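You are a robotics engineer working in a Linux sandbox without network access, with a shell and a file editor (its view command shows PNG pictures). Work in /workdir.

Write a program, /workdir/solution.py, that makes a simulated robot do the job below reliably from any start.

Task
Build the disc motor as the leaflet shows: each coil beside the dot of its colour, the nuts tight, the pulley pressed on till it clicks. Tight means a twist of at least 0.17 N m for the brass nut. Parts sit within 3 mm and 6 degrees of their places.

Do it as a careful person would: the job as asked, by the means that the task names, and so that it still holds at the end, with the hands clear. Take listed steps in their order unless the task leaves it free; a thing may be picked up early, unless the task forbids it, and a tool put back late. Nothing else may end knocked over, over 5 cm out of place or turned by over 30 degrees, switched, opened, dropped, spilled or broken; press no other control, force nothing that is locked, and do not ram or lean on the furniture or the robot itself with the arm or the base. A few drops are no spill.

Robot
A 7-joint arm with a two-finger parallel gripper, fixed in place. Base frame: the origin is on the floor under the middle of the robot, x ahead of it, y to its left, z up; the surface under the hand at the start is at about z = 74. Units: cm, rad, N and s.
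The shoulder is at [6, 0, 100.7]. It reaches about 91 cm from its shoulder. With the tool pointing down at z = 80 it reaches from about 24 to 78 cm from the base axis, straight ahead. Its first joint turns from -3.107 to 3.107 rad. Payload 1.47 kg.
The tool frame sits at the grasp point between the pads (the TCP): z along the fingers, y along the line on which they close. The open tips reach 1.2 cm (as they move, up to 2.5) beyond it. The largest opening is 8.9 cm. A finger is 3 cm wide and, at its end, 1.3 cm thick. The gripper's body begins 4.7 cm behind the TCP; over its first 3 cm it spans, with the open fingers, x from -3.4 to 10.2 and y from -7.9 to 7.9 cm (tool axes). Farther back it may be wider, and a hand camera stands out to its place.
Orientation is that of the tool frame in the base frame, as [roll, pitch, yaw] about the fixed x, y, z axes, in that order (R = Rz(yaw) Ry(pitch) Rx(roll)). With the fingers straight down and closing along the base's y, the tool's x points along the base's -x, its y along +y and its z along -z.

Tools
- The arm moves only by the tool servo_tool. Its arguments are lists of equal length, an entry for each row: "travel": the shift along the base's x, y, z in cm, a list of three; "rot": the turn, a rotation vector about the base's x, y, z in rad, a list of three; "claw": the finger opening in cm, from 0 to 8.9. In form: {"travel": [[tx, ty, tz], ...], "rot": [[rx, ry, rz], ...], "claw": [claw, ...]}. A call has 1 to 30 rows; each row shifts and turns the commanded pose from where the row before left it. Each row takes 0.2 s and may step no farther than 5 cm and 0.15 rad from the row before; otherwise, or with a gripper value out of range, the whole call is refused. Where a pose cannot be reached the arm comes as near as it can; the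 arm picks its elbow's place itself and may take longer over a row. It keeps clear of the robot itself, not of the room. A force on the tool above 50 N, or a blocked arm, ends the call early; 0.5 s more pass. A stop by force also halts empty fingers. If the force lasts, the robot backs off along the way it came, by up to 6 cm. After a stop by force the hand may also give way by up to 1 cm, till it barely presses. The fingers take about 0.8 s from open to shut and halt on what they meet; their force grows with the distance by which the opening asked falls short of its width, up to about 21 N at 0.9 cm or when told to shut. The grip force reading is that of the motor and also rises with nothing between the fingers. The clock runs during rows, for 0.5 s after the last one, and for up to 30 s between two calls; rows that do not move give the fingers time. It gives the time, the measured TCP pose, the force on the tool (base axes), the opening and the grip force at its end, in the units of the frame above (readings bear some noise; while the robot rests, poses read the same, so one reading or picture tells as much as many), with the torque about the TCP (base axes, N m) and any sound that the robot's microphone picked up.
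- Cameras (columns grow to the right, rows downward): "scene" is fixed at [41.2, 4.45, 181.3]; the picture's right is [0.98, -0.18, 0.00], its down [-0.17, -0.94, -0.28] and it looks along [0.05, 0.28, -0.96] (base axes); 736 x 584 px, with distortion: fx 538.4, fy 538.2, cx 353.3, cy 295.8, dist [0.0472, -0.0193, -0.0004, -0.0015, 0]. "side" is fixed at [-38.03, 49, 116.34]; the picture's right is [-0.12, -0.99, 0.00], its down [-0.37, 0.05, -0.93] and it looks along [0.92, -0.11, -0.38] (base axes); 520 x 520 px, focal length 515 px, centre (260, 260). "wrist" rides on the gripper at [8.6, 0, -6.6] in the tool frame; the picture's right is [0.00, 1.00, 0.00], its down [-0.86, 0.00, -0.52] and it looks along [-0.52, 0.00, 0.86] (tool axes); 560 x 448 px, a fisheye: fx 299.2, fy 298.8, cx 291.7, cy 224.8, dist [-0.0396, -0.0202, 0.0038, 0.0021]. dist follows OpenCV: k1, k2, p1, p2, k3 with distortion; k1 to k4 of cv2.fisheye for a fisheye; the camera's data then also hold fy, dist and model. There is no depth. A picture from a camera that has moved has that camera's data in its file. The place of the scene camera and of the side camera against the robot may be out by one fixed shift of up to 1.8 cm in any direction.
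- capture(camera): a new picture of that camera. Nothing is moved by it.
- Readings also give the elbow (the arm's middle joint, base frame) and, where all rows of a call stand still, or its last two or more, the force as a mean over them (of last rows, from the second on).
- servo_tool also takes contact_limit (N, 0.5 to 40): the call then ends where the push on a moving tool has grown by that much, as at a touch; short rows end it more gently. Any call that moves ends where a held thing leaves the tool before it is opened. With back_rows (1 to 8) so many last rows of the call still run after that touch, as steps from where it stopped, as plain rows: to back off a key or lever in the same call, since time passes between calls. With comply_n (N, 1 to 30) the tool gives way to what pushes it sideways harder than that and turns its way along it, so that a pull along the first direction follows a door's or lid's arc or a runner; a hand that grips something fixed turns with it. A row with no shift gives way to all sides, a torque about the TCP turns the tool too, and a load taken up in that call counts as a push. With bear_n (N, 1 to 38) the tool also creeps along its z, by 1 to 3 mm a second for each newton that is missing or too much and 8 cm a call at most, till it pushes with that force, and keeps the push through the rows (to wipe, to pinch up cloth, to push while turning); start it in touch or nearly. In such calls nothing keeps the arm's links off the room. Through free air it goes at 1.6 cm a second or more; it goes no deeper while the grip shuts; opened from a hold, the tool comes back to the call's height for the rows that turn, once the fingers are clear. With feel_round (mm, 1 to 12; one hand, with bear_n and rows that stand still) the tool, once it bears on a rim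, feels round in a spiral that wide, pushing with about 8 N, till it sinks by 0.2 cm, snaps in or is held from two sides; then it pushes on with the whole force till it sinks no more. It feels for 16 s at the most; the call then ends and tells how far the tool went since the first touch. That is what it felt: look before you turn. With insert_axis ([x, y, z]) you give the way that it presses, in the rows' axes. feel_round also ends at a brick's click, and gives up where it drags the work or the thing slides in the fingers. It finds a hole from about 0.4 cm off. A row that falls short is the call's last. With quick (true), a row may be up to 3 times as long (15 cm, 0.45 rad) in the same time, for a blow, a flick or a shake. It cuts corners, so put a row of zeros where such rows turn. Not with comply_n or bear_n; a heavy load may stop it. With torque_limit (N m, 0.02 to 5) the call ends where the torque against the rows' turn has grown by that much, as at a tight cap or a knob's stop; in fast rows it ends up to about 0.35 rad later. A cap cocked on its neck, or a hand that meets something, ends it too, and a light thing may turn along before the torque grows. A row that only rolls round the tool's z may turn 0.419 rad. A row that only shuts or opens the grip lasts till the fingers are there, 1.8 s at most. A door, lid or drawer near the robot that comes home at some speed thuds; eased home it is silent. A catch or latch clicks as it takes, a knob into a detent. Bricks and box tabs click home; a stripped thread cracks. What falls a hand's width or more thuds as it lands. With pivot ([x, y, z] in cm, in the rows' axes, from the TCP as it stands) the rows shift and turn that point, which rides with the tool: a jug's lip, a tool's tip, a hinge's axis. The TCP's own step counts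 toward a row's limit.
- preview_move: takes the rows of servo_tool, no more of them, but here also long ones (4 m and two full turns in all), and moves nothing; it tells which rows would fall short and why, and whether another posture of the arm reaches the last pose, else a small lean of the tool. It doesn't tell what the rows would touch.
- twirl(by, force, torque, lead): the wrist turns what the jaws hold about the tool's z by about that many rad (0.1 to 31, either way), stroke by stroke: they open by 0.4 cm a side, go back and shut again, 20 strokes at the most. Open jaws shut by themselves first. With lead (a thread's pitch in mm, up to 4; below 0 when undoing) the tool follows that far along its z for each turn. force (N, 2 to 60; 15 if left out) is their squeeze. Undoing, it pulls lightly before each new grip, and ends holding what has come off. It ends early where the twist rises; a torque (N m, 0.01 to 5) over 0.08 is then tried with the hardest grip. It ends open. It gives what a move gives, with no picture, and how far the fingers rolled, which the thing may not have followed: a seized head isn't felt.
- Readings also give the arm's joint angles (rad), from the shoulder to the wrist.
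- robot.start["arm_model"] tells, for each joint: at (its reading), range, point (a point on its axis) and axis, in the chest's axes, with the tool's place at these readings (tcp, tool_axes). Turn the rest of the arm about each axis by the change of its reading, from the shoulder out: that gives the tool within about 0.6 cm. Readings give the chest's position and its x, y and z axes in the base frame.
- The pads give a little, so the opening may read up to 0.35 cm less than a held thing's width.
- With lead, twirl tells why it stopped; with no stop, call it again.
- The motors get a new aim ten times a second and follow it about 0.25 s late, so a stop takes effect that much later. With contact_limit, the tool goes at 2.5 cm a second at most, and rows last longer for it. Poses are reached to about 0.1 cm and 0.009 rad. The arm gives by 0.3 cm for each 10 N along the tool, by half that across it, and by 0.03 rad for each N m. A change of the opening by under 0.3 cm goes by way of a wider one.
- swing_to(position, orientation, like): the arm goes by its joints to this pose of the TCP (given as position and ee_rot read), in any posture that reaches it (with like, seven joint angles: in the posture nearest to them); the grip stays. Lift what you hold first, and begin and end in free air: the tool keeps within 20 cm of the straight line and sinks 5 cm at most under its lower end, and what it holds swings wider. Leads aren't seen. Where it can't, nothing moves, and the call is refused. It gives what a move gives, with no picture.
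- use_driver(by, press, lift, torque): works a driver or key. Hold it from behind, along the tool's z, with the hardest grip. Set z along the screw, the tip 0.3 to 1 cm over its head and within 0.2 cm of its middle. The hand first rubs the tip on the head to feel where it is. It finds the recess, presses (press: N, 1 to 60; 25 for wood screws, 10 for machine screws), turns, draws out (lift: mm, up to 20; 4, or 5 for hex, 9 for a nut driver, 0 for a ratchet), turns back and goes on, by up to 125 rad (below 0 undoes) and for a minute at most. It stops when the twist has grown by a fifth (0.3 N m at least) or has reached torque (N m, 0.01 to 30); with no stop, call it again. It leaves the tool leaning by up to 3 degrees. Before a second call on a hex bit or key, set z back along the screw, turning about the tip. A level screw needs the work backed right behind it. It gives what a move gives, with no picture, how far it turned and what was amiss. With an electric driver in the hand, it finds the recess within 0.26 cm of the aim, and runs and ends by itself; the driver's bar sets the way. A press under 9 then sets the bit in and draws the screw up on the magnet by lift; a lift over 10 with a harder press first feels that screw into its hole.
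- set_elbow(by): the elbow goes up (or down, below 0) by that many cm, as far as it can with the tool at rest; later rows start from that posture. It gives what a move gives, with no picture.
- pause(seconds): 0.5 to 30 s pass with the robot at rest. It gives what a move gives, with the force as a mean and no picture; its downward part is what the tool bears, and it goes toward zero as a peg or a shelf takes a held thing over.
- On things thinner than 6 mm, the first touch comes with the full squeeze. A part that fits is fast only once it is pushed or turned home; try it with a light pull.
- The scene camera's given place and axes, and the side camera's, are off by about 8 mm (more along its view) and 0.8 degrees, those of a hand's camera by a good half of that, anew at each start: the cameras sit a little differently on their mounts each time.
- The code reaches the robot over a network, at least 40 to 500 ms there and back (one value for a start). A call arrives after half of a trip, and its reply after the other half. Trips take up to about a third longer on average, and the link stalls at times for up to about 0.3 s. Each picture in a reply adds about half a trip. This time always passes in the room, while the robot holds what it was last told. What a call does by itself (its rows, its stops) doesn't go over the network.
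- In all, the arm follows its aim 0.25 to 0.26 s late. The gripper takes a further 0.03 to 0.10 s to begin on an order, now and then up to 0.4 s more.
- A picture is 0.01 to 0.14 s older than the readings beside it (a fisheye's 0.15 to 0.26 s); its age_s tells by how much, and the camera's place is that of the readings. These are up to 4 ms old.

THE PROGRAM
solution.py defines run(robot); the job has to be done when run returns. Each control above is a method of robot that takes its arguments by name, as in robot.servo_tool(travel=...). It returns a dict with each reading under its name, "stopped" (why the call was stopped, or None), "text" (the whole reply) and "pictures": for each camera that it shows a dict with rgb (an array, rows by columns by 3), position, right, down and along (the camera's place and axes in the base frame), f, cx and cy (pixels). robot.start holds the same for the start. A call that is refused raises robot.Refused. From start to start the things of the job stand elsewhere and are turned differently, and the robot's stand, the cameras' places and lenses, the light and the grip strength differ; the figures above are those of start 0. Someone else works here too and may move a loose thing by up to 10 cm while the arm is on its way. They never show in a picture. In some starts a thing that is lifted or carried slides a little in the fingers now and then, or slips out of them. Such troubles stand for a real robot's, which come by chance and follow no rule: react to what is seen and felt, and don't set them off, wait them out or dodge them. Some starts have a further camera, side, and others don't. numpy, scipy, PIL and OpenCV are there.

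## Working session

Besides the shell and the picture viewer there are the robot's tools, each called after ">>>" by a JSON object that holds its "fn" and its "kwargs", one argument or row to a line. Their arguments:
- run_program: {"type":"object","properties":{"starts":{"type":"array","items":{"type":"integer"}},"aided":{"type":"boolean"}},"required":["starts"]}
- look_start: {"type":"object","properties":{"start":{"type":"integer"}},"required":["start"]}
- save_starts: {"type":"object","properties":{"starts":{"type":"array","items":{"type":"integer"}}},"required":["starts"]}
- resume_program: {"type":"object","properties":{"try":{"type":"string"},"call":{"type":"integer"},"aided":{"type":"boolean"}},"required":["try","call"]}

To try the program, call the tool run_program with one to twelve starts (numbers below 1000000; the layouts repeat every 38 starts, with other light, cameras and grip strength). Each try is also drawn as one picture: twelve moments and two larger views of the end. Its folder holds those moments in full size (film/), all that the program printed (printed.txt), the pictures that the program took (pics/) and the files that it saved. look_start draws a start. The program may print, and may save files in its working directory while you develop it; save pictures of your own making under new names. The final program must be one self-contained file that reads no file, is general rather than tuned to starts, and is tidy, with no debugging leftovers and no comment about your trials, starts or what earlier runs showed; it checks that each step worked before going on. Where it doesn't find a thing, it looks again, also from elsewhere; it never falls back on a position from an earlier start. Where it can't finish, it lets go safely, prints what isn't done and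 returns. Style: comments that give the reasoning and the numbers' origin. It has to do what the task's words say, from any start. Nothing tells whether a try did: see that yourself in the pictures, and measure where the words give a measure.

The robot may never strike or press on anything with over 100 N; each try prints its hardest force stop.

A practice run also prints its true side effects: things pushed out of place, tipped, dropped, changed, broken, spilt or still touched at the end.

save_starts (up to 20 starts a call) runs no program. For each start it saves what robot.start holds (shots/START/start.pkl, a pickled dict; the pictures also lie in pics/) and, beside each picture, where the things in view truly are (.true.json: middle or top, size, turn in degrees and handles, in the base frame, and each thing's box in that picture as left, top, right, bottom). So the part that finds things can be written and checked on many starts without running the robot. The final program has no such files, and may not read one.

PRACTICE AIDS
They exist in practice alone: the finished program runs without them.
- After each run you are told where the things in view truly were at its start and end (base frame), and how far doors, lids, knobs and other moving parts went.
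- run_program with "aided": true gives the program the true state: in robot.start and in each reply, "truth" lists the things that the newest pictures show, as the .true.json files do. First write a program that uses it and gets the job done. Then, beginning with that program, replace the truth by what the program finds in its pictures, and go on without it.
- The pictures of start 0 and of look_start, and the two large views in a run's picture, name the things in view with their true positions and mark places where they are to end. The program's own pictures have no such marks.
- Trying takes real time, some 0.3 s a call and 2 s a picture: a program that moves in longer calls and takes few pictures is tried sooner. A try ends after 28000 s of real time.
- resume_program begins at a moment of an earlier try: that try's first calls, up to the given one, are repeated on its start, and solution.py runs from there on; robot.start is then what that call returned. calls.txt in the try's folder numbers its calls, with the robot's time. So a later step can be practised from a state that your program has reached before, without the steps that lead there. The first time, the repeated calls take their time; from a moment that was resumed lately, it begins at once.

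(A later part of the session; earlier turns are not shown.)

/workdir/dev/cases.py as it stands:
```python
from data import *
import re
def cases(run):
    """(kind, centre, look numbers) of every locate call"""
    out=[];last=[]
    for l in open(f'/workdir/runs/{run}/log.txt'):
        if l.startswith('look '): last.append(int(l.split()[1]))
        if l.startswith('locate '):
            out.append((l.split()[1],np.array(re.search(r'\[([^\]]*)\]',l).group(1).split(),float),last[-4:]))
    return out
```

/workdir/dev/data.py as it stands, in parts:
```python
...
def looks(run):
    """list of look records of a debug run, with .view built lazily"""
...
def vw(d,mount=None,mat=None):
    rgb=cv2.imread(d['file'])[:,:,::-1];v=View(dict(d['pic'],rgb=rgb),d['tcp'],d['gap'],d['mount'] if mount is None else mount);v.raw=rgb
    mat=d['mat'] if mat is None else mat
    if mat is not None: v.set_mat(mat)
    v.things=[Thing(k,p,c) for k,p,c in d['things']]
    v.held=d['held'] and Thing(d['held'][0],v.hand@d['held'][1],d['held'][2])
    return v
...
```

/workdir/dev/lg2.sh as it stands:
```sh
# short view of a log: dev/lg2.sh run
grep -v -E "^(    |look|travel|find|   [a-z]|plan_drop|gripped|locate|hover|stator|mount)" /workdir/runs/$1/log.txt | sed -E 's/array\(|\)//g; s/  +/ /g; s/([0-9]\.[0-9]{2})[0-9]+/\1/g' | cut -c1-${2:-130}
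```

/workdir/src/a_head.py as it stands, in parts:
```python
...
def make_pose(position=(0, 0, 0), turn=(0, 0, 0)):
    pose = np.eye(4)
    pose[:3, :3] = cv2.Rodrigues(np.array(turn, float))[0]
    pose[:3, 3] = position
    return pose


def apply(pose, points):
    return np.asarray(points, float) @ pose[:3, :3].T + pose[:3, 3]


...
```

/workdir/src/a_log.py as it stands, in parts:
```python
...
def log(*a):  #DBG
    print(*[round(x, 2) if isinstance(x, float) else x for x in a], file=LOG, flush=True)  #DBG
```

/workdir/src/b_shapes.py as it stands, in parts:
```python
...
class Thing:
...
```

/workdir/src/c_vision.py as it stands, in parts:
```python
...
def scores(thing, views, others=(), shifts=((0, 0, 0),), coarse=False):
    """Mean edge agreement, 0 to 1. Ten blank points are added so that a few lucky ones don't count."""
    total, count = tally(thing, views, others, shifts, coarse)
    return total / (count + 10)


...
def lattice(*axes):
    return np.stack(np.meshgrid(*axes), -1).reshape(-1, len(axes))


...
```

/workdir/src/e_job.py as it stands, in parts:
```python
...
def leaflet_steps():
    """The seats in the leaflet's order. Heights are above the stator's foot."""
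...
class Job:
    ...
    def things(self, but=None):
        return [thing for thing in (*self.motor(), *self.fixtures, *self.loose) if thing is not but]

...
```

>>> {"fn": "run_program", "kwargs": {
  "starts": [13,15,16,17,20,25,19,1,34,21]
}}

```text
start 13: the program ran to its end; ended at 1337 s after 704 calls; force stops 0; side effects: none; picture: runs/016_start13/film.png
truly, at the start (base frame, cm): stator plate middle [42.9, 21.0, 78.5], turned -45.0 degrees; red pole coil middle [30.6, 27.9, 75.2], turned -64.0 degrees; yellow pole coil middle [21.3, 31.1, 75.2], turned 153.0 degrees; blue pole coil middle [20.6, 45.5, 75.2], turned -101.0 degrees; red pole coil middle [42.4, 39.7, 75.2], turned -73.0 degrees; yellow pole coil middle [27.3, 37.0, 75.2], turned -175.0 degrees; blue pole coil middle [7.9, 49.0, 75.2], turned 18.0 degrees; ball bearing middle [37.5, 35.2, 74.6], turned 149.0 degrees; ball bearing middle [47.2, 52.7, 74.6], turned 153.0 degrees; motor shaft middle [43.3, 48.6, 78.2], turned -45.0 degrees; rotor disc middle [56.9, 10.1, 75.0], turned -125.0 degrees; spacer sleeve middle [14.5, 45.0, 76.6], turned 122.0 degrees; spacer sleeve middle [33.1, 38.9, 76.6], turned 38.0 degrees; spacer sleeve middle [18.4, 34.6, 76.6], turned -37.0 degrees; bearing plate middle [72.4, 18.4, 74.6], turned 134.0 degrees; brass nut middle [59.2, -7.1, 75.0], turned -11.0 degrees
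truly, at the end (base frame, cm): stator plate middle [42.9, 21.0, 78.5], turned -45.0 degrees; red pole coil middle [46.0, 17.9, 77.0], turned -64.0 degrees; yellow pole coil middle [38.7, 19.9, 77.0], turned 154.0 degrees; blue pole coil middle [44.1, 25.2, 77.0], turned -166.0 degrees; red pole coil middle [39.9, 24.1, 77.0], turned -136.0 degrees; yellow pole coil middle [47.1, 22.0, 77.0], turned 171.0 degrees; blue pole coil middle [41.8, 16.7, 77.0], turned -79.0 degrees; ball bearing middle [43.0, 21.0, 76.4], turned 132.0 degrees; ball bearing middle [42.9, 21.0, 82.0], turned 135.0 degrees; motor shaft middle [42.9, 21.0, 80.0], turned -68.0 degrees; rotor disc middle [42.9, 21.0, 79.6], turned -106.0 degrees; spacer sleeve middle [44.9, 13.3, 78.4], turned 148.0 degrees; spacer sleeve middle [48.6, 26.6, 78.4], turned 24.0 degrees; spacer sleeve middle [35.2, 23.0, 78.4], turned -119.0 degrees; bearing plate middle [43.5, 19.1, 81.6], turned -165.0 degrees; brass nut middle [35.2, 23.1, 82.7], turned 169.0 degrees
nut: TEST DROP
nut: TEST DROP
The motor is built.

start 15: the program crashed; ended at 509 s after 307 calls; force stops 0; side effects: none; picture: runs/016_start15/film.png
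truly, at the start (base frame, cm): stator plate middle [60.7, 20.5, 78.5], turned 49.0 degrees; red pole coil middle [42.1, 13.5, 75.2], turned -151.0 degrees; yellow pole coil middle [42.5, 31.7, 75.2], turned -138.0 degrees; blue pole coil middle [20.8, 32.1, 75.2], turned -87.0 degrees; red pole coil middle [46.2, 24.7, 75.2], turned -39.0 degrees; yellow pole coil middle [28.9, 27.5, 75.2], turned -70.0 degrees; blue pole coil middle [37.4, 36.1, 75.2], turned 82.0 degrees; ball bearing middle [41.2, 20.8, 74.6], turned 41.0 degrees; ball bearing middle [50.6, 50.0, 74.6], turned 57.0 degrees; motor shaft middle [53.9, 38.0, 78.2], turned -45.0 degrees; rotor disc middle [66.3, -2.3, 75.0], turned -31.0 degrees; spacer sleeve middle [52.9, 32.2, 76.6], turned -154.0 degrees; spacer sleeve middle [48.5, 38.9, 76.6], turned 104.0 degrees; spacer sleeve middle [48.2, 33.0, 76.6], turned -60.0 degrees; bearing plate middle [79.1, 7.5, 74.6], turned -43.0 degrees; brass nut middle [79.7, -13.8, 75.0], turned 80.0 degrees
truly, at the end (base frame, cm): stator plate middle [60.7, 20.5, 78.5], turned 49.0 degrees; red pole coil middle [57.8, 17.3, 77.0], turned -93.0 degrees; yellow pole coil middle [59.3, 24.7, 77.0], turned 137.0 degrees; blue pole coil middle [65.0, 19.7, 77.0], turned -73.0 degrees; red pole coil middle [63.6, 23.9, 77.0], turned -53.0 degrees; yellow pole coil middle [62.1, 16.3, 77.0], turned -104.0 degrees; blue pole coil middle [56.4, 21.4, 77.0], turned 116.0 degrees; ball bearing middle [60.7, 20.6, 76.4], turned 35.0 degrees; ball bearing middle [50.6, 50.0, 74.6], turned 57.0 degrees; motor shaft middle [60.7, 20.5, 80.0], turned -63.0 degrees; rotor disc middle [60.7, 20.6, 79.6], turned -8.0 degrees; spacer sleeve middle [51.0, 28.7, 74.8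], turned -64.0 degrees; spacer sleeve middle [48.5, 38.9, 76.6], turned 104.0 degrees; spacer sleeve middle [48.2, 33.0, 76.6], turned -60.0 degrees; bearing plate middle [79.1, 7.5, 74.6], turned -43.0 degrees; brass nut middle [79.7, -13.8, 75.0], turned 80.0 degrees
sleeve: TEST DROP
sleeve: the arm was stopped on its way (out of reach)
sleeve: it found no way there; nothing moved
sleeve: it found no way there; nothing moved
sleeve: it found no way there; nothing moved
sleeve: it found no way there; nothing moved
Traceback (most recent call last):
  File "solution.py", line 1783, in run
    job.withdraw()
    ~~~~~~~~~~~~^^
  File "solution.py", line 1197, in withdraw
    arm.swing_over(arm.aim * [1, 1, 1, 1, 0])
    ~~~~~~~~~~~~~~^^^^^^^^^^^^^^^^^^^^^^^^^^^
  File "solution.py", line 934, in swing_over
    self.swing(overhead(polar_aim(bearing, distance, 0, bearing, tilt)))
    ~~~~~~~~~~^^^^^^^^^^^^^^^^^^^^^^^^^^^^^^^^^^^^^^^^^^^^^^^^^^^^^^^^^^
  File "solution.py", line 921, in swing
    reply = self.robot.swing_to(position=aim[:3].tolist(), orientation=orientation.tolist(),
Refused: it found no way there; nothing moved

start 16: the program ran to its end; ended at 800 s after 462 calls; force stops 0; side effects: none; picture: runs/016_start16/film.png
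truly, at the start (base frame, cm): stator plate middle [43.0, 20.1, 78.5], turned -140.0 degrees; red pole coil middle [28.4, 38.8, 75.2], turned -34.0 degrees; yellow pole coil middle [28.9, 25.8, 75.2], turned -34.0 degrees; blue pole coil middle [16.7, 49.0, 75.2], turned 8.0 degrees; red pole coil middle [33.0, 28.9, 75.2], turned -40.0 degrees; yellow pole coil middle [37.9, 41.0, 75.2], turned -81.0 degrees; blue pole coil middle [26.5, 32.1, 75.2], turned -159.0 degrees; ball bearing middle [36.0, 34.5, 74.6], turned 50.0 degrees; ball bearing middle [60.7, 24.1, 74.6], turned 61.0 degrees; motor shaft middle [46.8, 45.1, 78.2], turned -45.0 degrees; rotor disc middle [55.7, 5.6, 75.0], turned -114.0 degrees; spacer sleeve middle [52.4, 41.2, 76.6], turned -77.0 degrees; spacer sleeve middle [48.9, 36.6, 76.6], turned -163.0 degrees; spacer sleeve middle [20.8, 31.2, 76.6], turned -139.0 degrees; bearing plate middle [75.4, 9.5, 74.6], turned 139.0 degrees; brass nut middle [60.5, -5.4, 75.0], turned 123.0 degrees
truly, at the end (base frame, cm): stator plate middle [43.0, 20.1, 78.5], turned -140.0 degrees; red pole coil middle [28.4, 38.8, 75.2], turned -34.0 degrees; yellow pole coil middle [28.9, 25.8, 75.2], turned -34.0 degrees; blue pole coil middle [16.7, 49.0, 75.2], turned 8.0 degrees; red pole coil middle [33.0, 28.9, 75.2], turned -40.0 degrees; yellow pole coil middle [37.9, 41.0, 75.2], turned -81.0 degrees; blue pole coil middle [26.5, 32.1, 75.2], turned -159.0 degrees; ball bearing middle [42.9, 20.1, 76.4], turned 31.0 degrees; ball bearing middle [60.7, 24.1, 74.6], turned 61.0 degrees; motor shaft middle [46.8, 45.1, 78.2], turned -45.0 degrees; rotor disc middle [55.7, 5.6, 75.0], turned -114.0 degrees; spacer sleeve middle [52.4, 41.2,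 76.6], turned -77.0 degrees; spacer sleeve middle [48.9, 36.6, 76.6], turned -163.0 degrees; spacer sleeve middle [20.8, 31.2, 76.6], turned -139.0 degrees; bearing plate middle [75.4, 9.5, 74.6], turned 139.0 degrees; brass nut middle [60.5, -5.4, 75.0], turned 123.0 degrees
lower bearing: TEST DROP
lower bearing: the arm was stopped on its way (out of reach)
lower bearing: the arm was stopped on its way (out of reach)
lower bearing: the arm was stopped on its way (out of reach)
lower bearing: the arm was stopped on its way (out of reach)
lower bearing: the arm was stopped on its way (out of reach)
Not done: lower bearing, coil, coil, coil, coil, coil, coil, shaft, rotor, sleeve, sleeve, sleeve, bearing plate, upper bearing, nut, nut, nut, pulley

start 17: the program ran to its end; ended at 3037 s after 1217 calls; force stops 0; side effects: none; picture: runs/016_start17/film.png
truly, at the start (base frame, cm): stator plate middle [49.0, 21.6, 78.5], turned 138.0 degrees; red pole coil middle [25.4, 23.4, 75.2], turned -58.0 degrees; yellow pole coil middle [15.4, 30.6, 75.2], turned -154.0 degrees; blue pole coil middle [26.5, 45.3, 75.2], turned 48.0 degrees; red pole coil middle [32.7, 34.7, 75.2], turned 11.0 degrees; yellow pole coil middle [23.7, 30.9, 75.2], turned 179.0 degrees; blue pole coil middle [19.3, 35.7, 75.2], turned 101.0 degrees; ball bearing middle [11.2, 50.1, 74.6], turned -141.0 degrees; ball bearing middle [34.7, 12.9, 74.6], turned 75.0 degrees; motor shaft middle [43.3, 41.6, 78.2], turned -45.0 degrees; rotor disc middle [53.4, -1.4, 75.0], turned -50.0 degrees; spacer sleeve middle [43.9, 50.9, 76.6], turned 65.0 degrees; spacer sleeve middle [52.5, 40.4, 76.6], turned -51.0 degrees; spacer sleeve middle [29.9, 48.3, 76.6], turned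 -8.0 degrees; bearing plate middle [75.6, 4.9, 74.6], turned 27.0 degrees; brass nut middle [63.3, -7.9, 75.0], turned 138.0 degrees
truly, at the end (base frame, cm): stator plate middle [49.0, 21.6, 78.5], turned 138.0 degrees; red pole coil middle [52.4, 18.7, 77.0], turned -119.0 degrees; yellow pole coil middle [53.3, 23.0, 77.0], turned -124.0 degrees; blue pole coil middle [48.2, 17.3, 77.0], turned -11.0 degrees; red pole coil middle [45.8, 24.5, 77.0], turned -114.0 degrees; yellow pole coil middle [44.9, 20.1, 77.0], turned 146.0 degrees; blue pole coil middle [50.0, 25.9, 77.0], turned 19.0 degrees; ball bearing middle [11.2, 50.1, 74.6], turned -141.0 degrees; ball bearing middle [49.1, 21.6, 76.4], turned 76.0 degrees; motor shaft middle [50.8, 29.5, 76.6], turned -150.0 degrees; rotor disc middle [53.4, -1.4, 75.0], turned -50.0 degrees; spacer sleeve middle [43.9, 50.9, 76.6], turned 65.0 degrees; spacer sleeve middle [52.5, 40.4, 76.6], turned -51.0 degrees; spacer sleeve middle [29.9, 48.3, 76.6], turned -8.0 degrees; bearing plate middle [75.6, 4.9, 74.6], turned 27.0 degrees; brass nut middle [63.3, -7.9, 75.0], turned 138.0 degrees
coil: the fingers missed the coil
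shaft: TEST DROP
shaft: no shaft was found
shaft: the arm was stopped on its way (out of reach)
shaft: the arm was stopped on its way (out of reach)
shaft: the arm was stopped on its way (out of reach)
shaft: the arm was stopped on its way (out of reach)
Not done: shaft, rotor, sleeve, sleeve, sleeve, bearing plate, upper bearing, nut, nut, nut, pulley

start 20: the program ran to its end; ended at 1484 s after 728 calls; force stops 0; side effects: none; picture: runs/016_start20/film.png
truly, at the start (base frame, cm): stator plate middle [43.0, -0.4, 78.5], turned 2.0 degrees; red pole coil middle [35.8, 13.3, 75.2], turned -132.0 degrees; yellow pole coil middle [42.5, 20.6, 75.2], turned -97.0 degrees; blue pole coil middle [42.5, 36.9, 75.2], turned -63.0 degrees; red pole coil middle [50.1, 13.2, 75.2], turned -162.0 degrees; yellow pole coil middle [49.5, 28.5, 75.2], turned 149.0 degrees; blue pole coil middle [43.0, 29.6, 75.2], turned 7.0 degrees; ball bearing middle [33.3, 42.6, 74.6], turned 76.0 degrees; ball bearing middle [33.4, 34.6, 74.6], turned -154.0 degrees; motor shaft middle [60.0, 18.8, 78.2], turned -90.0 degrees; rotor disc middle [40.5, -18.4, 75.0], turned -99.0 degrees; spacer sleeve middle [58.2, 12.3, 76.6], turned 11.0 degrees; spacer sleeve middle [66.7, 30.1, 76.6], turned 74.0 degrees; spacer sleeve middle [62.9, 31.7, 76.6], turned 131.0 degrees; bearing plate middle [58.1, -20.4, 74.6], turned -94.0 degrees; brass nut middle [33.4, -33.0, 75.0], turned 108.0 degrees
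truly, at the end (base frame, cm): stator plate middle [43.0, -0.4, 78.5], turned 2.0 degrees; red pole coil middle [38.6, -0.6, 77.0], turned -131.0 degrees; yellow pole coil middle [45.1, 3.5, 77.0], turned 144.0 degrees; blue pole coil middle [45.3, -4.2, 77.0], turned -70.0 degrees; red pole coil middle [47.4, -0.2, 77.0], turned 170.0 degrees; yellow pole coil middle [40.9, -4.3, 77.0], turned 83.0 degrees; blue pole coil middle [40.6, 3.3, 77.0], turned -3.0 degrees; ball bearing middle [33.3, 42.6, 74.6], turned 76.0 degrees; ball bearing middle [42.9, -0.4, 76.4], turned 163.0 degrees; motor shaft middle [42.9, -0.4, 80.0], turned -110.0 degrees; rotor disc middle [40.5, -18.4, 75.0], turned -99.0 degrees; spacer sleeve middle [58.2, 12.3, 76.6], turned 11.0 degrees; spacer sleeve middle [66.7, 30.1, 76.6], turned 74.0 degrees; spacer sleeve middle [62.9, 31.7, 76.6], turned 131.0 degrees; bearing plate middle [58.1, -20.4, 74.6], turned -94.0 degrees; brass nut middle [33.4, -33.0, 75.0], turned 108.0 degrees
coil: TEST DROP
shaft: the shaft does not show in its place
shaft: the arm was stopped on its way (out of reach)
shaft: the arm was stopped on its way (out of reach)
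shaft: the arm was stopped on its way (out of reach)
shaft: the arm was stopped on its way (out of reach)
shaft: the arm was stopped on its way (out of reach)
Not done: shaft, rotor, sleeve, sleeve, sleeve, bearing plate, upper bearing, nut, nut, nut, pulley

start 25: the program ran to its end; ended at 1083 s after 640 calls; force stops 0; side effects: none; picture: runs/016_start25/film.png
truly, at the start (base frame, cm): stator plate middle [56.0, 27.9, 78.5], turned -41.0 degrees; red pole coil middle [36.9, 33.6, 75.2], turned -54.0 degrees; yellow pole coil middle [30.3, 36.7, 75.2], turned 144.0 degrees; blue pole coil middle [27.6, 44.7, 75.2], turned 32.0 degrees; red pole coil middle [39.4, 38.8, 75.2], turned -58.0 degrees; yellow pole coil middle [35.5, 43.1, 75.2], turned 63.0 degrees; blue pole coil middle [42.6, 54.2, 75.2], turned 154.0 degrees; ball bearing middle [45.8, 46.2, 74.6], turned -177.0 degrees; ball bearing middle [62.9, 39.9, 74.6], turned 115.0 degrees; motor shaft middle [53.9, 52.2, 78.2], turned -45.0 degrees; rotor disc middle [71.0, 11.8, 75.0], turned -46.0 degrees; spacer sleeve middle [39.7, 62.9, 76.6], turned 128.0 degrees; spacer sleeve middle [45.1, 35.5, 76.6], turned -162.0 degrees; spacer sleeve middle [48.6, 50.6, 76.6], turned -31.0 degrees; bearing plate middle [91.7, 18.1, 74.6], turned -33.0 degrees; brass nut middle [76.7, 5.0, 75.0], turned -22.0 degrees
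truly, at the end (base frame, cm): stator plate middle [56.1, 27.9, 78.5], turned -41.0 degrees; red pole coil middle [52.8, 30.8, 77.0], turned -113.0 degrees; yellow pole coil middle [51.9, 26.4, 77.0], turned -165.0 degrees; blue pole coil middle [55.3, 23.6, 77.0], turned -41.0 degrees; red pole coil middle [59.5, 25.0, 77.0], turned -48.0 degrees; yellow pole coil middle [60.3, 29.3, 77.0], turned 54.0 degrees; blue pole coil middle [57.0, 32.2, 77.0], turned 122.0 degrees; ball bearing middle [56.2, 27.9, 82.0], turned 164.0 degrees; ball bearing middle [56.2, 27.9, 76.4], turned 113.0 degrees; motor shaft middle [56.2, 27.9, 80.0], turned -64.0 degrees; rotor disc middle [56.2, 27.9, 79.6], turned -27.0 degrees; spacer sleeve middle [58.6, 20.4, 78.4], turned -16.0 degrees; spacer sleeve middle [61.3, 34.0, 78.4], turned -155.0 degrees; spacer sleeve middle [48.3, 29.4, 78.4], turned -89.0 degrees; bearing plate middle [57.5, 29.5, 81.6], turned -41.0 degrees; brass nut middle [61.3, 33.9, 82.7], turned 144.0 degrees
upper bearing: the bearing slipped out of the fingers
The motor is built.

start 19: the program ran to its end; ended at 1210 s after 638 calls; force stops 0; side effects: none; picture: runs/016_start19/film.png
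truly, at the start (base frame, cm): stator plate middle [55.7, 39.9, 78.5], turned -69.0 degrees; red pole coil middle [34.0, 39.6, 75.2], turned -52.0 degrees; yellow pole coil middle [31.3, 33.1, 75.2], turned -101.0 degrees; blue pole coil middle [18.2, 49.0, 75.2], turned -151.0 degrees; red pole coil middle [42.4, 50.4, 75.2], turned -62.0 degrees; yellow pole coil middle [27.0, 42.7, 75.2], turned 112.0 degrees; blue pole coil middle [23.5, 55.7, 75.2], turned -152.0 degrees; ball bearing middle [30.1, 48.7, 74.6], turned -171.0 degrees; ball bearing middle [41.5, 30.5, 74.6], turned 86.0 degrees; motor shaft middle [50.4, 55.7, 78.2], turned -45.0 degrees; rotor disc middle [59.0, 14.4, 75.0], turned -38.0 degrees; spacer sleeve middle [36.4, 46.5, 76.6], turned -139.0 degrees; spacer sleeve middle [28.7, 62.3, 76.6], turned -65.0 degrees; spacer sleeve middle [53.1, 60.9, 76.6], turned -38.0 degrees; bearing plate middle [79.4, 25.5, 74.6], turned 52.0 degrees; brass nut middle [66.1, 0.3, 75.0], turned -46.0 degrees
truly, at the end (base frame, cm): stator plate middle [53.0, 37.9, 78.5], turned -76.0 degrees; red pole coil middle [52.0, 42.2, 77.0], turned 30.0 degrees; yellow pole coil middle [57.3, 36.7, 77.0], turned -136.0 degrees; blue pole coil middle [49.9, 34.9, 77.0], turned 92.0 degrees; red pole coil middle [54.1, 33.6, 77.0], turned -65.0 degrees; yellow pole coil middle [48.8, 39.2, 77.0], turned 122.0 degrees; blue pole coil middle [56.2, 41.0, 77.0], turned 87.0 degrees; ball bearing middle [53.1, 38.0, 82.0], turned 164.0 degrees; ball bearing middle [53.1, 37.9, 76.4], turned 81.0 degrees; motor shaft middle [53.1, 37.9, 80.0], turned -59.0 degrees; rotor disc middle [53.1, 37.9, 79.6], turned -15.0 degrees; spacer sleeve middle [60.8, 39.9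, 78.4], turned -178.0 degrees; spacer sleeve middle [50.9, 30.2, 78.4], turned -60.0 degrees; spacer sleeve middle [47.5, 43.6, 78.4], turned 32.0 degrees; bearing plate middle [51.7, 39.3, 81.6], turned 44.0 degrees; brass nut middle [60.8, 39.9, 82.7], turned 119.0 degrees
nut: the nut slipped out of the fingers
The motor is built.

start 1: the program ran to its end; ended at 1708 s after 961 calls; force stops 0; side effects: none; picture: runs/016_start1/film.png
truly, at the start (base frame, cm): stator plate middle [35.4, 23.6, 78.5], turned 122.0 degrees; red pole coil middle [21.9, 33.9, 75.2], turned -73.0 degrees; yellow pole coil middle [14.2, 43.5, 75.2], turned -40.0 degrees; blue pole coil middle [18.9, 48.2, 75.2], turned -18.0 degrees; red pole coil middle [29.2, 40.4, 75.2], turned 87.0 degrees; yellow pole coil middle [26.1, 52.6, 75.2], turned 99.0 degrees; blue pole coil middle [11.1, 57.3, 75.2], turned -173.0 degrees; ball bearing middle [33.1, 54.5, 74.6], turned 67.0 degrees; ball bearing middle [44.4, 43.5, 74.6], turned 34.0 degrees; motor shaft middle [39.8, 52.2, 78.2], turned -45.0 degrees; rotor disc middle [49.1, 9.8, 75.0], turned -46.0 degrees; spacer sleeve middle [21.1, 60.2, 76.6], turned -123.0 degrees; spacer sleeve middle [19.6, 54.8, 76.6], turned 123.0 degrees; spacer sleeve middle [34.6, 49.1, 76.6], turned 5.0 degrees; bearing plate middle [71.1, 12.1, 74.6], turned -131.0 degrees; brass nut middle [57.7, 2.6, 75.0], turned -120.0 degrees
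truly, at the end (base frame, cm): stator plate middle [35.4, 23.4, 78.5], turned 120.0 degrees; red pole coil middle [33.2, 27.2, 77.0], turned -50.0 degrees; yellow pole coil middle [31.1, 23.4, 77.0], turned -82.0 degrees; blue pole coil middle [33.2, 19.7, 77.0], turned -119.0 degrees; red pole coil middle [37.6, 19.7, 77.0], turned -2.0 degrees; yellow pole coil middle [39.8, 23.5, 77.0], turned 149.0 degrees; blue pole coil middle [37.6, 27.3, 77.0], turned -103.0 degrees; ball bearing middle [35.5, 23.4, 82.0], turned 52.0 degrees; ball bearing middle [35.4, 23.5, 76.4], turned 23.0 degrees; motor shaft middle [35.4, 23.4, 80.0], turned -65.0 degrees; rotor disc middle [35.4, 23.4, 79.6], turned -21.0 degrees; spacer sleeve middle [35.4, 31.4, 78.4], turned -118.0 degrees; spacer sleeve middle [42.3, 19.5, 78.4], turned 21.0 degrees; spacer sleeve middle [28.5, 19.4, 78.4], turned -19.0 degrees; bearing plate middle [37.2, 22.5, 81.6], turned -119.0 degrees; brass nut middle [42.4, 19.5, 82.7], turned 34.0 degrees
coil: the coil slipped out of the fingers
coil: the coil slipped out of the fingers
nut: the stator is not where it was
nut: the nut slipped out of the fingers
nut: the stator is not where it was
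The motor is built.

start 34: the program ran to its end; ended at 1111 s after 651 calls; force stops 0; side effects: none; picture: runs/016_start34/film.png
truly, at the start (base frame, cm): stator plate middle [64.2, 37.0, 78.5], turned -41.0 degrees; red pole coil middle [40.2, 36.7, 75.2], turned -25.0 degrees; yellow pole coil middle [32.8, 42.3, 75.2], turned -80.0 degrees; blue pole coil middle [26.9, 47.1, 75.2], turned -49.0 degrees; red pole coil middle [45.0, 41.5, 75.2], turned -173.0 degrees; yellow pole coil middle [43.0, 53.6, 75.2], turned 176.0 degrees; blue pole coil middle [28.7, 65.4, 75.2], turned 41.0 degrees; ball bearing middle [24.9, 61.4, 74.6], turned 103.0 degrees; ball bearing middle [53.3, 67.3, 74.6], turned -129.0 degrees; motor shaft middle [53.9, 52.2, 78.2], turned -45.0 degrees; rotor disc middle [58.4, 15.0, 75.0], turned -19.0 degrees; spacer sleeve middle [31.8, 59.8, 76.6], turned -133.0 degrees; spacer sleeve middle [46.3, 21.0, 76.6], turned 152.0 degrees; spacer sleeve middle [39.5, 45.7, 76.6], turned -172.0 degrees; bearing plate middle [87.4, 15.8, 74.6], turned 0.0 degrees; brass nut middle [70.7, 4.0, 75.0], turned 62.0 degrees
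truly, at the end (base frame, cm): stator plate middle [56.1, 34.1, 78.5], turned -37.0 degrees; red pole coil middle [52.7, 36.7, 77.0], turned -59.0 degrees; yellow pole coil middle [52.1, 32.5, 77.0], turned -25.0 degrees; blue pole coil middle [56.7, 38.5, 77.0], turned -121.0 degrees; red pole coil middle [59.7, 31.5, 77.0], turned 171.0 degrees; yellow pole coil middle [60.2, 35.9, 77.0], turned 171.0 degrees; blue pole coil middle [55.6, 29.8, 77.0], turned -34.0 degrees; ball bearing middle [56.2, 34.1, 82.0], turned 65.0 degrees; ball bearing middle [56.2, 34.1, 76.4], turned -149.0 degrees; motor shaft middle [56.2, 34.1, 80.0], turned -58.0 degrees; rotor disc middle [56.2, 34.1, 79.6], turned -2.0 degrees; spacer sleeve middle [59.2, 26.8, 78.4], turned 92.0 degrees; spacer sleeve middle [61.0, 40.5, 78.4], turned 170.0 degrees; spacer sleeve middle [48.3, 35.1, 78.4], turned 131.0 degrees; bearing plate middle [54.2, 34.4, 81.6], turned 83.0 degrees; brass nut middle [60.9, 40.5, 82.7], turned -89.0 degrees
coil: the coil is not where it was
The motor is built.

start 21: the program ran to its end; ended at 949 s after 552 calls; force stops 0; side effects: none; picture: runs/016_start21/film.png
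truly, at the start (base frame, cm): stator plate middle [55.2, 15.5, 78.5], turned -45.0 degrees; red pole coil middle [35.0, 18.1, 75.2], turned -78.0 degrees; yellow pole coil middle [28.7, 22.3, 75.2], turned -135.0 degrees; blue pole coil middle [28.6, 34.6, 75.2], turned -40.0 degrees; red pole coil middle [39.0, 23.4, 75.2], turned 153.0 degrees; yellow pole coil middle [32.9, 31.7, 75.2], turned -38.0 degrees; blue pole coil middle [39.5, 34.7, 75.2], turned 28.0 degrees; ball bearing middle [26.2, 27.6, 74.6], turned 147.0 degrees; ball bearing middle [44.0, 30.8, 74.6], turned -80.0 degrees; motor shaft middle [53.9, 38.0, 78.2], turned -45.0 degrees; rotor disc middle [63.2, -2.1, 75.0], turned 14.0 degrees; spacer sleeve middle [31.1, 47.4, 76.6], turned 170.0 degrees; spacer sleeve middle [66.1, 28.5, 76.6], turned -56.0 degrees; spacer sleeve middle [37.2, 49.6, 76.6], turned 56.0 degrees; bearing plate middle [85.2, 1.4, 74.6], turned -38.0 degrees; brass nut middle [70.9, -16.8, 75.0], turned 87.0 degrees
truly, at the end (base frame, cm): stator plate middle [55.1, 15.6, 78.5], turned -45.0 degrees; red pole coil middle [52.1, 18.7, 77.0], turned -122.0 degrees; yellow pole coil middle [59.4, 16.6, 77.0], turned -171.0 degrees; blue pole coil middle [54.0, 11.3, 77.0], turned -110.0 degrees; red pole coil middle [58.2, 12.5, 77.0], turned 45.0 degrees; yellow pole coil middle [50.9, 14.4, 77.0], turned -104.0 degrees; blue pole coil middle [56.3, 19.8, 77.0], turned -31.0 degrees; ball bearing middle [55.2, 15.6, 82.0], turned 111.0 degrees; ball bearing middle [55.2, 15.6, 76.4], turned -102.0 degrees; motor shaft middle [55.2, 15.6, 80.0], turned -65.0 degrees; rotor disc middle [55.2, 15.6, 79.6], turned 33.0 degrees; spacer sleeve middle [57.2, 7.9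, 78.4], turned -150.0 degrees; spacer sleeve middle [60.8, 21.2, 78.4], turned -43.0 degrees; spacer sleeve middle [47.5, 17.6, 78.4], turned -13.0 degrees; bearing plate middle [56.6, 17.0, 81.6], turned -45.0 degrees; brass nut middle [47.4, 17.6, 82.7], turned -100.0 degrees
The motor is built.
```

```bash
cd /workdir && cat > dev/sh.sh <<'E'
# dev/sh.sh run from to : log lines, shortened
sed -n "$2,$3p" runs/$1/log.txt | sed -E 's/ e \[[^]]*\] \[[^]]*\]//; s/array\(|\)//g; s/  */ /g; s/([0-9]\.[0-9]{2})[0-9]+/\1/g; s/\[ /[/g' | cut -c1-${4:-135}
E
for s in 15 16 17 20 1; do echo "== $s"; grep -n -E "TROUBLE|SHORT|REFUSED|EXAMINED|HUNT" runs/016_start$s/log.txt | sed -E 's/array\(|\)//g; s/  */ /g; s/([0-9]\.[0-9]{2})[0-9]+/\1/g; s/out of reach, approached as far as the arm can//' | cut -c1-150 | head -14; done; echo; grep -h VERIFY runs/016_*/log.txt | awk '{k=$2; if($2=="lower"||$2=="upper"||$2=="bearing"){k=$2$3; s=$5}else s=$4; if(!(k in m)||s<m[k])m[k]=s; t[k]+=s;n[k]++} END{for(k in m)print k,m[k],t[k]/n[k]}'
```

```text
== 15
399:TROUBLE TEST DROP at 405.4
464:REFUSED [-27.06 25.52 87.06 0.48 0. ]
469:REFUSED [-27.06 25.52 87.06 2.48 0. ]
474:SHORT [": row 4 (row 4: the arm would meet the robot's body; short by 1.3 cm and 0.12 rad"]
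475:REFUSED [-23.08 22.45 85.78 2.48 0.5 ]
477:SHORT [": row 1 (row 1: the arm would meet the robot's body; short by 1.4 cm and 0.14 rad"]
478:TROUBLE the arm was stopped on its way (out of reach at 502.3
480:TROUBLE it found no way there; nothing moved at 504.2
482:TROUBLE it found no way there; nothing moved at 505.3
484:TROUBLE it found no way there; nothing moved at 506.3
486:TROUBLE it found no way there; nothing moved at 507.4
== 16
106:TROUBLE TEST DROP at 126.7
175:HUNT bearing None [(0.3, [26.28, 19.26, 74.61], (0.29, [62.68, 46.86, 74.61], (0.29, [28.28, 16.86, 74.61]]
189:SHORT [': row 5 (row 5: joint 4 at its end (1 is at the shoulder; short by 1.4 cm and 0.12 rad']
190:REFUSED [22.63 15.79 83.82 0.76 0.5 ]
192:SHORT [': row 1 (row 1: joint 4 at its end (1 is at the shoulder; short by 1.3 cm and 0.12 rad']
193:TROUBLE the arm was stopped on its way (out of reach at 216.8
250:HUNT bearing None [(0.3, [62.28, 46.86, 74.61], (0.27, [36.28, 9.26, 74.61], (0.27, [29.88, 15.66, 74.61], (0.24, [47.88, -2.74, 74.61]]
275:EXAMINED bearing 0.32 0.21 [60.27 44.91 75.37] lean 89.48
298:HUNT motor [(1.0, [36.79, 7.06, 76.01], (1.0, [35.59, 7.06, 78.01], (1.0, [53.19, 9.06, 77.61], (1.0, [31.59, 12.26, 74.41], (0.27, [36.28, 9.26, 
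313:SHORT [': row 6 (row 6: joint 4 at its end (1 is at the shoulder; short by 1.4 cm and 0.12 rad']
314:REFUSED [31.89 5.93 85.22 0.23 0.5 ]
316:SHORT [': row 1 (row 1: joint 4 at its end (1 is at the shoulder; short by 0.7 cm and 0.07 rad']
317:TROUBLE the arm was stopped on its way (out of reach at 365.9
374:HUNT bearing None [(0.28, [62.28, 46.86, 74.61], (0.28, [35.08, 10.46, 74.61], (0.27, [25.48, 20.06, 74.61], (0.26, [40.68, 4.86, 74.61], (0.24, [
== 17
198:TROUBLE the fingers missed the coil at 244.0
277:EXAMINED coil 0.72 0.86 [30.45 38.17 75.23] lean 0.0
426:TROUBLE TEST DROP at 521.3
488:HUNT shaft None [(0.3, [59.06, 49.3 , 74.91], (0.08, [65.46, 43.3 , 74.91], (0.04, [50.26, 31.7 , 74.91]]
513:EXAMINED shaft 0.08 0.03 [57.42 47.96 74.38] lean 90.88
536:HUNT motor [(0.45, [48.89, 21.37, 79.22], (0.41, [61.69, 32.17, 85.62], (0.41, [61.69, 34.17, 85.62], (0.08, [65.46, 43.3 , 74.91], (0.04, [50.26,
561:EXAMINED shaft 0.17 0.16 [48.7 22.08 77.91] lean 38.84
586:EXAMINED shaft 0.13 0.09 [67.01 38.25 84.65] lean 105.79
611:EXAMINED shaft 0.13 0.08 [66.23 39. 84.29] lean 125.67
636:EXAMINED shaft 0.11 0.08 [64.85 42.54 76.49] lean 75.75
661:EXAMINED shaft 0.38 0.36 [50.73 29.58 76.64] lean 93.42
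662:TROUBLE no shaft was found at 937.4
712:HUNT shaft None [(0.27, [58.66, 49.3 , 74.91], (0.16, [30.66, 5.7 , 74.91], (0.12, [ 5.86, 30.9 , 74.91], (0.07, [65.86, 43.3 , 74.91]]
737:EXAMINED shaft 0.09 0.24 [56.28 50.44 78.48] lean 47.22
== 20
36:REFUSED [34.75 -0.36 91. -0.01 0.6 ]
203:TROUBLE TEST DROP at 245.4
269:HUNT coil blue [(0.04, [ 52.24, -18.03, 75.24], (-0.05, [ 51.84, -23.63, 75.24], (-0.15, [ 58.64, -17.23, 75.24]]
291:HUNT motor [(0.36, [40.01, 3.01, 78.03], (0.26, [41.61, 3.01, 79.23], (0.24, [41.61, 4.21, 77.63], (0.04, [ 52.24, -18.03, 75.24], (-0.05, [ 51.84
306:REFUSED [35. 2.56 88.99 0.09 0.5 ]
319:EXAMINED coil 0.68 0.68 [40.61 3.35 77.03] lean 0.05
456:TROUBLE the shaft does not show in its place at 555.9
506:HUNT shaft None [(0.11, [76.64, 21.97, 74.92], (0.09, [26.24, -8.03, 74.92], (0.08, [ 25.84, -21.23, 74.92]]
531:EXAMINED shaft 0.08 0.16 [74.6 23.93 79.12] lean 128.73
554:HUNT motor [(0.56, [30.04, -3. , 85.23], (0.54, [42.84, -0.2 , 79.63], (0.53, [30.04, -3. , 83.23], (0.09, [26.24, -8.03, 74.92], (0.08, [ 25.84, 
569:SHORT [': row 6 (row 6: joint 4 at its end (1 is at the shoulder; short by 0.6 cm and 0.05 rad']
570:REFUSED [25.04 -2.37 94.44 -0.12 0.5 ]
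572:SHORT [': row 1 (row 1: joint 4 at its end (1 is at the shoulder; short by 0.3 cm and 0.03 rad']
573:TROUBLE the arm was stopped on its way (out of reach at 727.1
== 1
36:REFUSED [29.12 18.63 91. 0.68 0.6 ]
199:TROUBLE the coil slipped out of the fingers at 186.8
278:EXAMINED coil 0.72 0.86 [19.48 48.15 75.2 ] lean 0.0
395:TROUBLE the coil slipped out of the fingers at 381.8
471:EXAMINED coil 0.71 0.81 [11.08 56.98 75.2 ] lean 0.0
761:EXAMINED bearing 0.73 0.76 [29.72 48.78 74.58] lean 0.0
927:TROUBLE the stator is not where it was at 1038.5
969:HUNT nut None [(0.12, [ 66.49, -16.69, 74.98], (-0.22, [52.49, 58.11, 74.98]]
994:EXAMINED nut 0.25 0.43 [ 66.39 -16.82 75. ] lean 85.86
1016:HUNT motor [(0.57, [42.38, 19.75, 83.98], (0.43, [28.78, 19.75, 84.38], (0.32, [43.58, 19.35, 82.38], (-0.22, [52.49, 58.11, 74.98]]
1041:EXAMINED nut 0.35 0.67 [42.42 19.7 83.54] lean 178.34
1061:TROUBLE the nut slipped out of the fingers at 1230.3
1103:HUNT nut None [(0.09, [ 66.49, -16.69, 74.98]]
1125:HUNT motor [(0.56, [42.39, 19.7 , 83.58], (0.44, [28.79, 19.7 , 84.38], (0.25, [43.59, 19.3 , 81.98], (0.24, [41.59, 19.7 , 85.58], (0.09, [ 66.4

rotor 0.56 0.614286
upperbearing 0.66 0.678333
nut 0.52 0.543889
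bearingplate 0.4 0.43
shaft 0.42 0.48375
pulley 0.51 0.563333
coil 0.52 0.610926
sleeve 0.46 0.570556
lowerbearing 0.56 0.623333
```

```bash
cd /workdir && bash dev/sh.sh 016_start15 399 480 | grep -v "^find\|^look\|^ [0-9]" | tail -22; bash dev/sh.sh 016_start20 440 456;  bash dev/sh.sh 016_start17 185 198; bash dev/sh.sh 016_start1 895 927; bash dev/sh.sh 016_start1 1040 1061;  bash dev/sh.sh 016_start1 1150 1200 | grep -v "^look\|^ [0-9]"
```

```text
held sleeve -0.01 -0.01 -0.01 [0.05 0. 0.02] [0. 0.46 -0. ]
 leaflet [76.98 29.29 73.96] 0.55 
 rack [48.78 43.15 73.96] 0.68 
 plate [77.78 6. 73.96] 0.36 
 pulley [36.78 52.4 73.96] 0.65 
 nut [76.39 -8.38 73.96] 0.59 
 nut [79.65 -13.75 73.96] 0.54 
 nut [84.23 -7.86 73.96] 0.49 
 bearing [50.61 50. 73.96] 0.43 
 sleeve [48.15 33.06 73.96] 0.67 
 sleeve [48.49 38.89 73.96] 0.59 
 sleeve [-27.06 25.52 73.96] 0.35 new
travel [-27.06 25.52 87.06 0.48 0. ]
REFUSED [-27.06 25.52 87.06 0.48 0. ]
travel [-27.06 25.52 87.06 2.48 0. ]
REFUSED [-27.06 25.52 87.06 2.48 0. ]
travel [-23.08 22.45 85.78 2.48 0.5 ]
SHORT ["out of reach, approached as far as the arm can: row 4 (row 4: the arm would meet the robot's body; short by 1.3 cm and 0.12 rad
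REFUSED [-23.08 22.45 85.78 2.48 0.5 ]
SHORT ["out of reach, approached as far as the arm can: row 1 (row 1: the arm would meet the robot's body; short by 1.4 cm and 0.14 rad
TROUBLE the arm was stopped on its way (out of reach at 502.3
TROUBLE it found no way there; nothing moved at 504.2
travel [42.94 -0.42 86.75 -0.01 0. ]
 542.7 [42.69 -0.51 89.4 ] F [0.3 -0.4 -0.4] g 1.14 q [-0.15 -0.04 0.87 0.04] 
 544.0 [42.89 -0.41 89.5 ] F [-0.2 -0.3 -0.7] g 1.14 q [-0.04 -0.01 0.87 0.01] 
 545.5 [42.87 -0.45 86.73] F [0.2 0.1 -0.9] g 1.14 q [-0.04 -0.01 0.78 0.01] 
 546.9 [42.84 -0.39 86.74] F [0.2 -0.5 -1.4] g 1.14 q [-0.04 -0.01 0.78 0.01] 
look 66
held shaft 0.42 0.43 0.43 [-0.01 -0.01 0.05] [-0. 0.36 -0. ]
stator 0.61 [0.05 0.01 0. ] -0.1
 551.2 [42.98 -0.46 84.49] F [1. 0.2 0.8] g 1.14 q [-0.04 -0.01 0.7 0.01] stopped in row 11: the force on the tool changed by as much a
lowered -0.01
 552.5 [42.94 -0.45 84.49] F [0.4 -0.2 -0.5] g 1.85 q [-0.04 -0.01 0.7 0.01] 
 554.4 [42.93 -0.47 88.53] F [-0.3 0.2 -0.3] g 1.85 q [-0.04 -0.01 0.84 0.01] 
 555.9 [42.92 -0.47 88.5 ] F [-0.1 -0.1 0.1] g 1.85 q [-0.04 -0.01 0.84 0.01] 
look 67
stator 0.59 [-0.03 0.02 0. ] 0.0
VERIFY shaft 0.45 0.5 [-0.25 -0.05 -0.48] [-0.84 0.32]
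TROUBLE the shaft does not show in its place at 555.9
plan coil [3.66, 1.87, [26.54, 45.3 , 77.82, 1.15, 0. ], 3.2, 4.6]
PICK coil blue [26.54 45.3 74.02]
travel [26.54 45.3 80.7 1.15 0. ]
 231.3 [26.63 45.35 81.36] F [-0.7 0. 0.2] g 4.56 q [0.25 -0.11 0.72 0.09] 
 233.5 [26.54 45.25 81.5 ] F [-0.4 -0.6 0.7] g 4.58 q [0.03 -0.02 0.71 0.01] 
 234.8 [26.53 45.3 80.69] F [-0.3 -0.7 -0.2] g 4.55 q [0.03 -0.02 0.69 0.02] 
 236.0 [26.52 45.28 80.68] F [0.2 -0.4 1. ] g 4.55 q [0.03 -0.02 0.69 0.02] 
 237.4 [26.52 45.28 80.67] F [-0.4 -0.3 0.4] g 4.55 q [0.03 -0.02 0.69 0.02] 
look 30
hover coil 0.58 0.57 [-0.02 -0.01 0. ]
 240.7 [26.54 45.31 77.85] F [0.1 0.4 0. ] g 4.55 q [-0. -0.01 0.62 0. ] 
 242.5 [26.55 45.32 77.87] F [0.8 -0.5 0.7] g 0.0 q [-0. -0.01 0.62 0. ] 
 244.0 [26.55 45.32 77.87] F [-0.3 0.5 0.5] g 4.56 q [-0. -0.01 0.62 0. ] 
TROUBLE the fingers missed the coil at 244.0
 968.5 [42.37 19.68 85.6 ] F [-0.8 0. 1.6] g 2.42 q [0.12 0.01 0.73 -2.71] 
 971.9 [42.4 19.69 85.49] F [-1.4 -2.8 0.1] g 2.42 q [0.18 0.02 0.74 2.68] 
 972.9 [42.44 19.77 85.49] F [-1. -0.4 -0.2] g 3.34 q [0.18 0.02 0.74 2.68] 
 976.1 [42.42 19.7 85.53] F [0.5 0.3 0.3] g 3.34 q [0.16 0.01 0.73 -2.72] 
 977.4 [42.42 19.69 85.53] F [-0.7 0.4 0.2] g 2.5 q [0.16 0.01 0.73 -2.71] 
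 980.8 [42.44 19.69 85.41] F [-0.5 -0.2 2. ] g 2.5 q [0.2 0.02 0.73 2.68] 
 981.8 [42.46 19.62 85.34] F [-0.3 -0.1 -0.1] g 3.39 q [0.2 0.02 0.73 2.68] 
 985.0 [42.41 19.74 85.37] F [1.2 -0.1 0.7] g 3.39 q [0.19 0.01 0.72 -2.72] 
 986.2 [42.39 19.69 85.38] F [0.7 -2.2 0. ] g 2.46 q [0.19 0.01 0.72 -2.71] 
 989.7 [42.4 19.68 85.3 ] F [-1.3 0.2 0. ] g 2.46 q [0.22 0.02 0.73 2.68] 
 991.1 [42.4 19.68 85.3 ] F [0.6 0.8 0.5] g 3.39 q [0.22 0.02 0.73 2.68] 
 994.4 [42.57 19.75 85.31] F [0.2 -0.2 0.2] g 3.39 q [0.21 0.01 0.72 -2.71] 
 995.6 [42.58 19.69 85.31] F [3.2 -1. -0.6] g 2.44 q [0.21 0. 0.72 -2.7 ] 
 999.0 [42.52 19.81 85.21] F [1.5 2.1 0.4] g 2.44 q [0.23 0.02 0.73 2.68] 
 1000.0 [42.47 19.71 85.2 ] F [0. -0.2 0.9] g 3.37 q [0.23 0.02 0.72 2.68] 
 1003.2 [42.46 19.68 85.24] F [-0.2 -0.7 -0.1] g 3.37 q [0.23 0.01 0.72 -2.71] 
 1004.5 [42.47 19.69 85.23] F [0.7 -0.1 -0.2] g 2.51 q [0.23 0.01 0.72 -2.71] 
 1007.9 [42.43 19.69 85.14] F [-2.7 0.4 -0.9] g 2.43 q [0.23 0.02 0.72 2.68] 
 1008.9 [42.52 19.66 85.13] F [0.3 0.5 0.2] g 3.34 q [0.23 0.02 0.72 2.67] 
 1012.1 [42.43 19.65 85.08] F [-0.7 -0.2 -0.1] g 3.34 q [0.23 0.01 0.72 -2.72] 
 1013.3 [42.43 19.68 85.09] F [0.2 0.2 0.6] g 2.47 q [0.23 0.01 0.72 -2.71] 
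 1016.8 [42.41 19.69 85. ] F [0.6 2.1 0. ] g 2.47 q [0.24 0.02 0.72 2.68] 
 1017.8 [42.39 19.66 84.99] F [0.1 0.2 0.3] g 3.4 q [0.24 0.02 0.72 2.68] 
 1021.0 [42.49 19.7 85. ] F [-0.5 -0.5 0. ] g 3.4 q [0.23 0.01 0.71 -2.71] 
 1022.0 [42.48 19.67 84.99] F [-0.9 0.6 -0.4] g 2.51 q [0.23 0. 0.71 -2.71] 
 1023.1 [42.46 19.67 84.98] F [-0.7 0.5 0.8] g 2.51 q [0.24 -0. 0.72 -2.56] stopped in row 3: the torque grew by the amount asked; the 
 1035.3 [42.38 19.68 84.95] F [0.1 -0.1 -0.2] g 3.76 q [0.24 -0. 0.72 -2. ] the twist at the wrist rose to the torque asked for 
 1036.2 [42.38 19.68 84.95] F [-0.1 1.1 0.1] g 3.76 q [0.24 -0. 0.72 -2. ] 
 1037.4 [42.3 19.73 88.07] F [-0.3 -0.5 -0.1] g 3.76 q [0.24 0.02 0.81 -2.01] 
 1038.5 [42.29 19.73 88.02] F [1. -0.4 -0.3] g 3.76 q [0.24 0.02 0.81 -2.01] 
look 121
stator 0.17 [-0.03 1.03 0. ] -0.41
TROUBLE the stator is not where it was at 1038.5
locate nut [42.58 19.95 83.98] [(0.36, 76, 0.68, 178, (0.36, 76, 0.68, 177, (0.36, 78, 0.68, 178, (0.36, 76, 0.68, 178] [42.42 19.7 83.
EXAMINED nut 0.35 0.67 [42.42 19.7 83.54] lean 178.34
SEAT nut None
plan nut [6.96, 0.72, [43.84, 19.76, 84.3 , 0.05, -0.55], 2.5, 3.9]
PICK nut None [42.39 19.72 84.54]
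travel [43.84 19.76 89.26 0.05 -0.55]
 1212.2 [43.92 19.87 89.24] F [-0.7 0.4 0.5] g 4.87 q [0.02 0.17 1.52 0.29] 
 1213.2 [43.95 19.85 89.26] F [-0.8 -1. -0.7] g 3.88 q [0.02 0.17 1.52 0.29] 
 1214.3 [43.95 19.85 89.26] F [-0.7 0.2 -0.9] g 3.88 q [0.02 0.17 1.52 0.29] 
look 145
hover nut 0.28 0.28 [0.05 0.01 0. ]
 1217.7 [43.85 19.8 84.33] F [-0.1 -0.4 -0.4] g 3.88 q [0.02 0.17 1.4 0.27] 
 1218.9 [43.85 19.76 84.35] F [-0.8 -1.1 0. ] g 2.47 q [0.02 0.17 1.4 0.27] 
 1220.0 [43.85 19.76 84.35] F [-0.8 -1.2 0. ] g 2.47 q [0.02 0.17 1.4 0.27] 
look 146
gripped 0.28 [0. 0. 0.] in hand [-1.34 -0.02 0.61]
held nut 0.07 0.13 0.29 [-0.35 0.01 0.59] [-0. 7.89 -0. ]
SET DOWN nut [47.18 8.24 73.98] (1.57, 0.60
plan_drop [0.99 0.2 4.3 ]
travel [46.92 8.2 79.1 0.2 0.61]
 1230.3 [43.98 20. 87.61] F [-0.2 0.3 -0.5] g 0.0 q [0.03 0.17 1.48 0.27] stopped in row 5: the held thing left the tool; the commanded
TROUBLE the nut slipped out of the fingers at 1230.3
EXAMINED nut 0.63 0.66 [42.37 19.47 82.69] lean 1.19
SEAT nut None
plan nut [3.19, 1.3, [42.37, 19.45, 85.08, 3.19, 0. ], 2.5, 3.9]
PICK nut None [42.37 19.45 81.7 ]
travel [42.37 19.45 87.97 3.19 0. ]
hover nut 0.54 0.49 [-0.02 0.02 0. ]
gripped 0.44 [0.02 -0.01 0. ] in hand [-0.03 -0.01 3.45]
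stator 0.14 [-0.05 1.13 0. ] -0.5
TROUBLE the stator is not where it was at 1376.5
```

```bash
cd /workdir/dev && cat > t16.py <<'E'
from cases import *
from collections import defaultdict
R=defaultdict(list);ST=defaultdict(list)
for run in ['016_start13','016_start25','016_start19','016_start1','016_start34','016_start21','016_start20']:
    L=looks(run);n=0;seatname=None;lines=open(f'/workdir/runs/{run}/log.txt').read().split('\n')
    for k,l in enumerate(lines):
        if l.startswith('look '): n=int(l.split()[1])
        if l.startswith('SEAT'): seatname=' '.join(l.split()[1:-1])
        if l.startswith('stator ') : ST[seatname,'insert' if lines[k-1].startswith('held') else 'verify'].append(float(l.split()[1]))
        if l.startswith('VERIFY'):
            v=vw(L[n]);st=v.things[0];hand=v.hand[:3,3]
            seat=min([s for s in leaflet_steps() if s.name==seatname],key=lambda s:np.linalg.norm((apply(st.pose,[*s.place,0])-hand)[:2]))
            row=[]
            for dz in (0,-.3,-.6,-1.2,-2.5):
                p=Thing(seat.kind,st.pose@make_pose([*seat.place,seat.height+dz]))
                row.append(scores(p,[v],v.things,lattice(*[np.linspace(-.1,.1,5)]*2,[0])).max())
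            R[seatname].append(row)
for k,r in R.items(): r=np.array(r);print(k,len(r),'right min/mean',r[:,0].min().round(2),r[:,0].mean().round(2),'wrong max',r[:,1:].max(0).round(2))
for k,r in ST.items(): print(k,min(r),end='; ')
E
python3 t16.py
```

```text
lower bearing 7 right min/mean 0.55 0.61 wrong max [0.6  0.36 0.   0.  ]
coil 42 right min/mean 0.51 0.58 wrong max [0.65 0.35 0.24 0.  ]
shaft 7 right min/mean 0.43 0.48 wrong max [0.52 0.52 0.39 0.36]
rotor 6 right min/mean 0.49 0.58 wrong max [0.39 0.25 0.26 0.31]
sleeve 18 right min/mean 0.44 0.55 wrong max [0.59 0.48 0.44 0.39]
bearing plate 6 right min/mean 0.38 0.4 wrong max [0.27 0.21 0.19 0.14]
upper bearing 6 right min/mean 0.62 0.66 wrong max [0.62 0.   0.   0.  ]
nut 18 right min/mean 0.04 0.5 wrong max [0.51 0.21 0.34 0.29]
pulley 6 right min/mean 0.52 0.54 wrong max [0.56 0.46 0.41 0.  ]
('lower bearing', 'insert') 0.62; ('lower bearing', 'verify') 0.62; ('coil', 'insert') 0.56; ('coil', 'verify') 0.52; ('shaft', 'insert') 0.57; ('shaft', 'verify') 0.57; ('rotor', 'insert') 0.61; ('rotor', 'verify') 0.46; ('sleeve', 'insert') 0.5; ('sleeve', 'verify') 0.38; ('bearing plate', 'insert') 0.5; ('bearing plate', 'verify') 0.34; ('upper bearing', 'insert') 0.48; ('upper bearing', 'verify') 0.51; ('nut', 'insert') 0.35; ('nut', 'verify') 0.14; ('pulley', 'insert') 0.65; ('pulley', 'verify') 0.65; (None, 'verify') 0.66; 
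```

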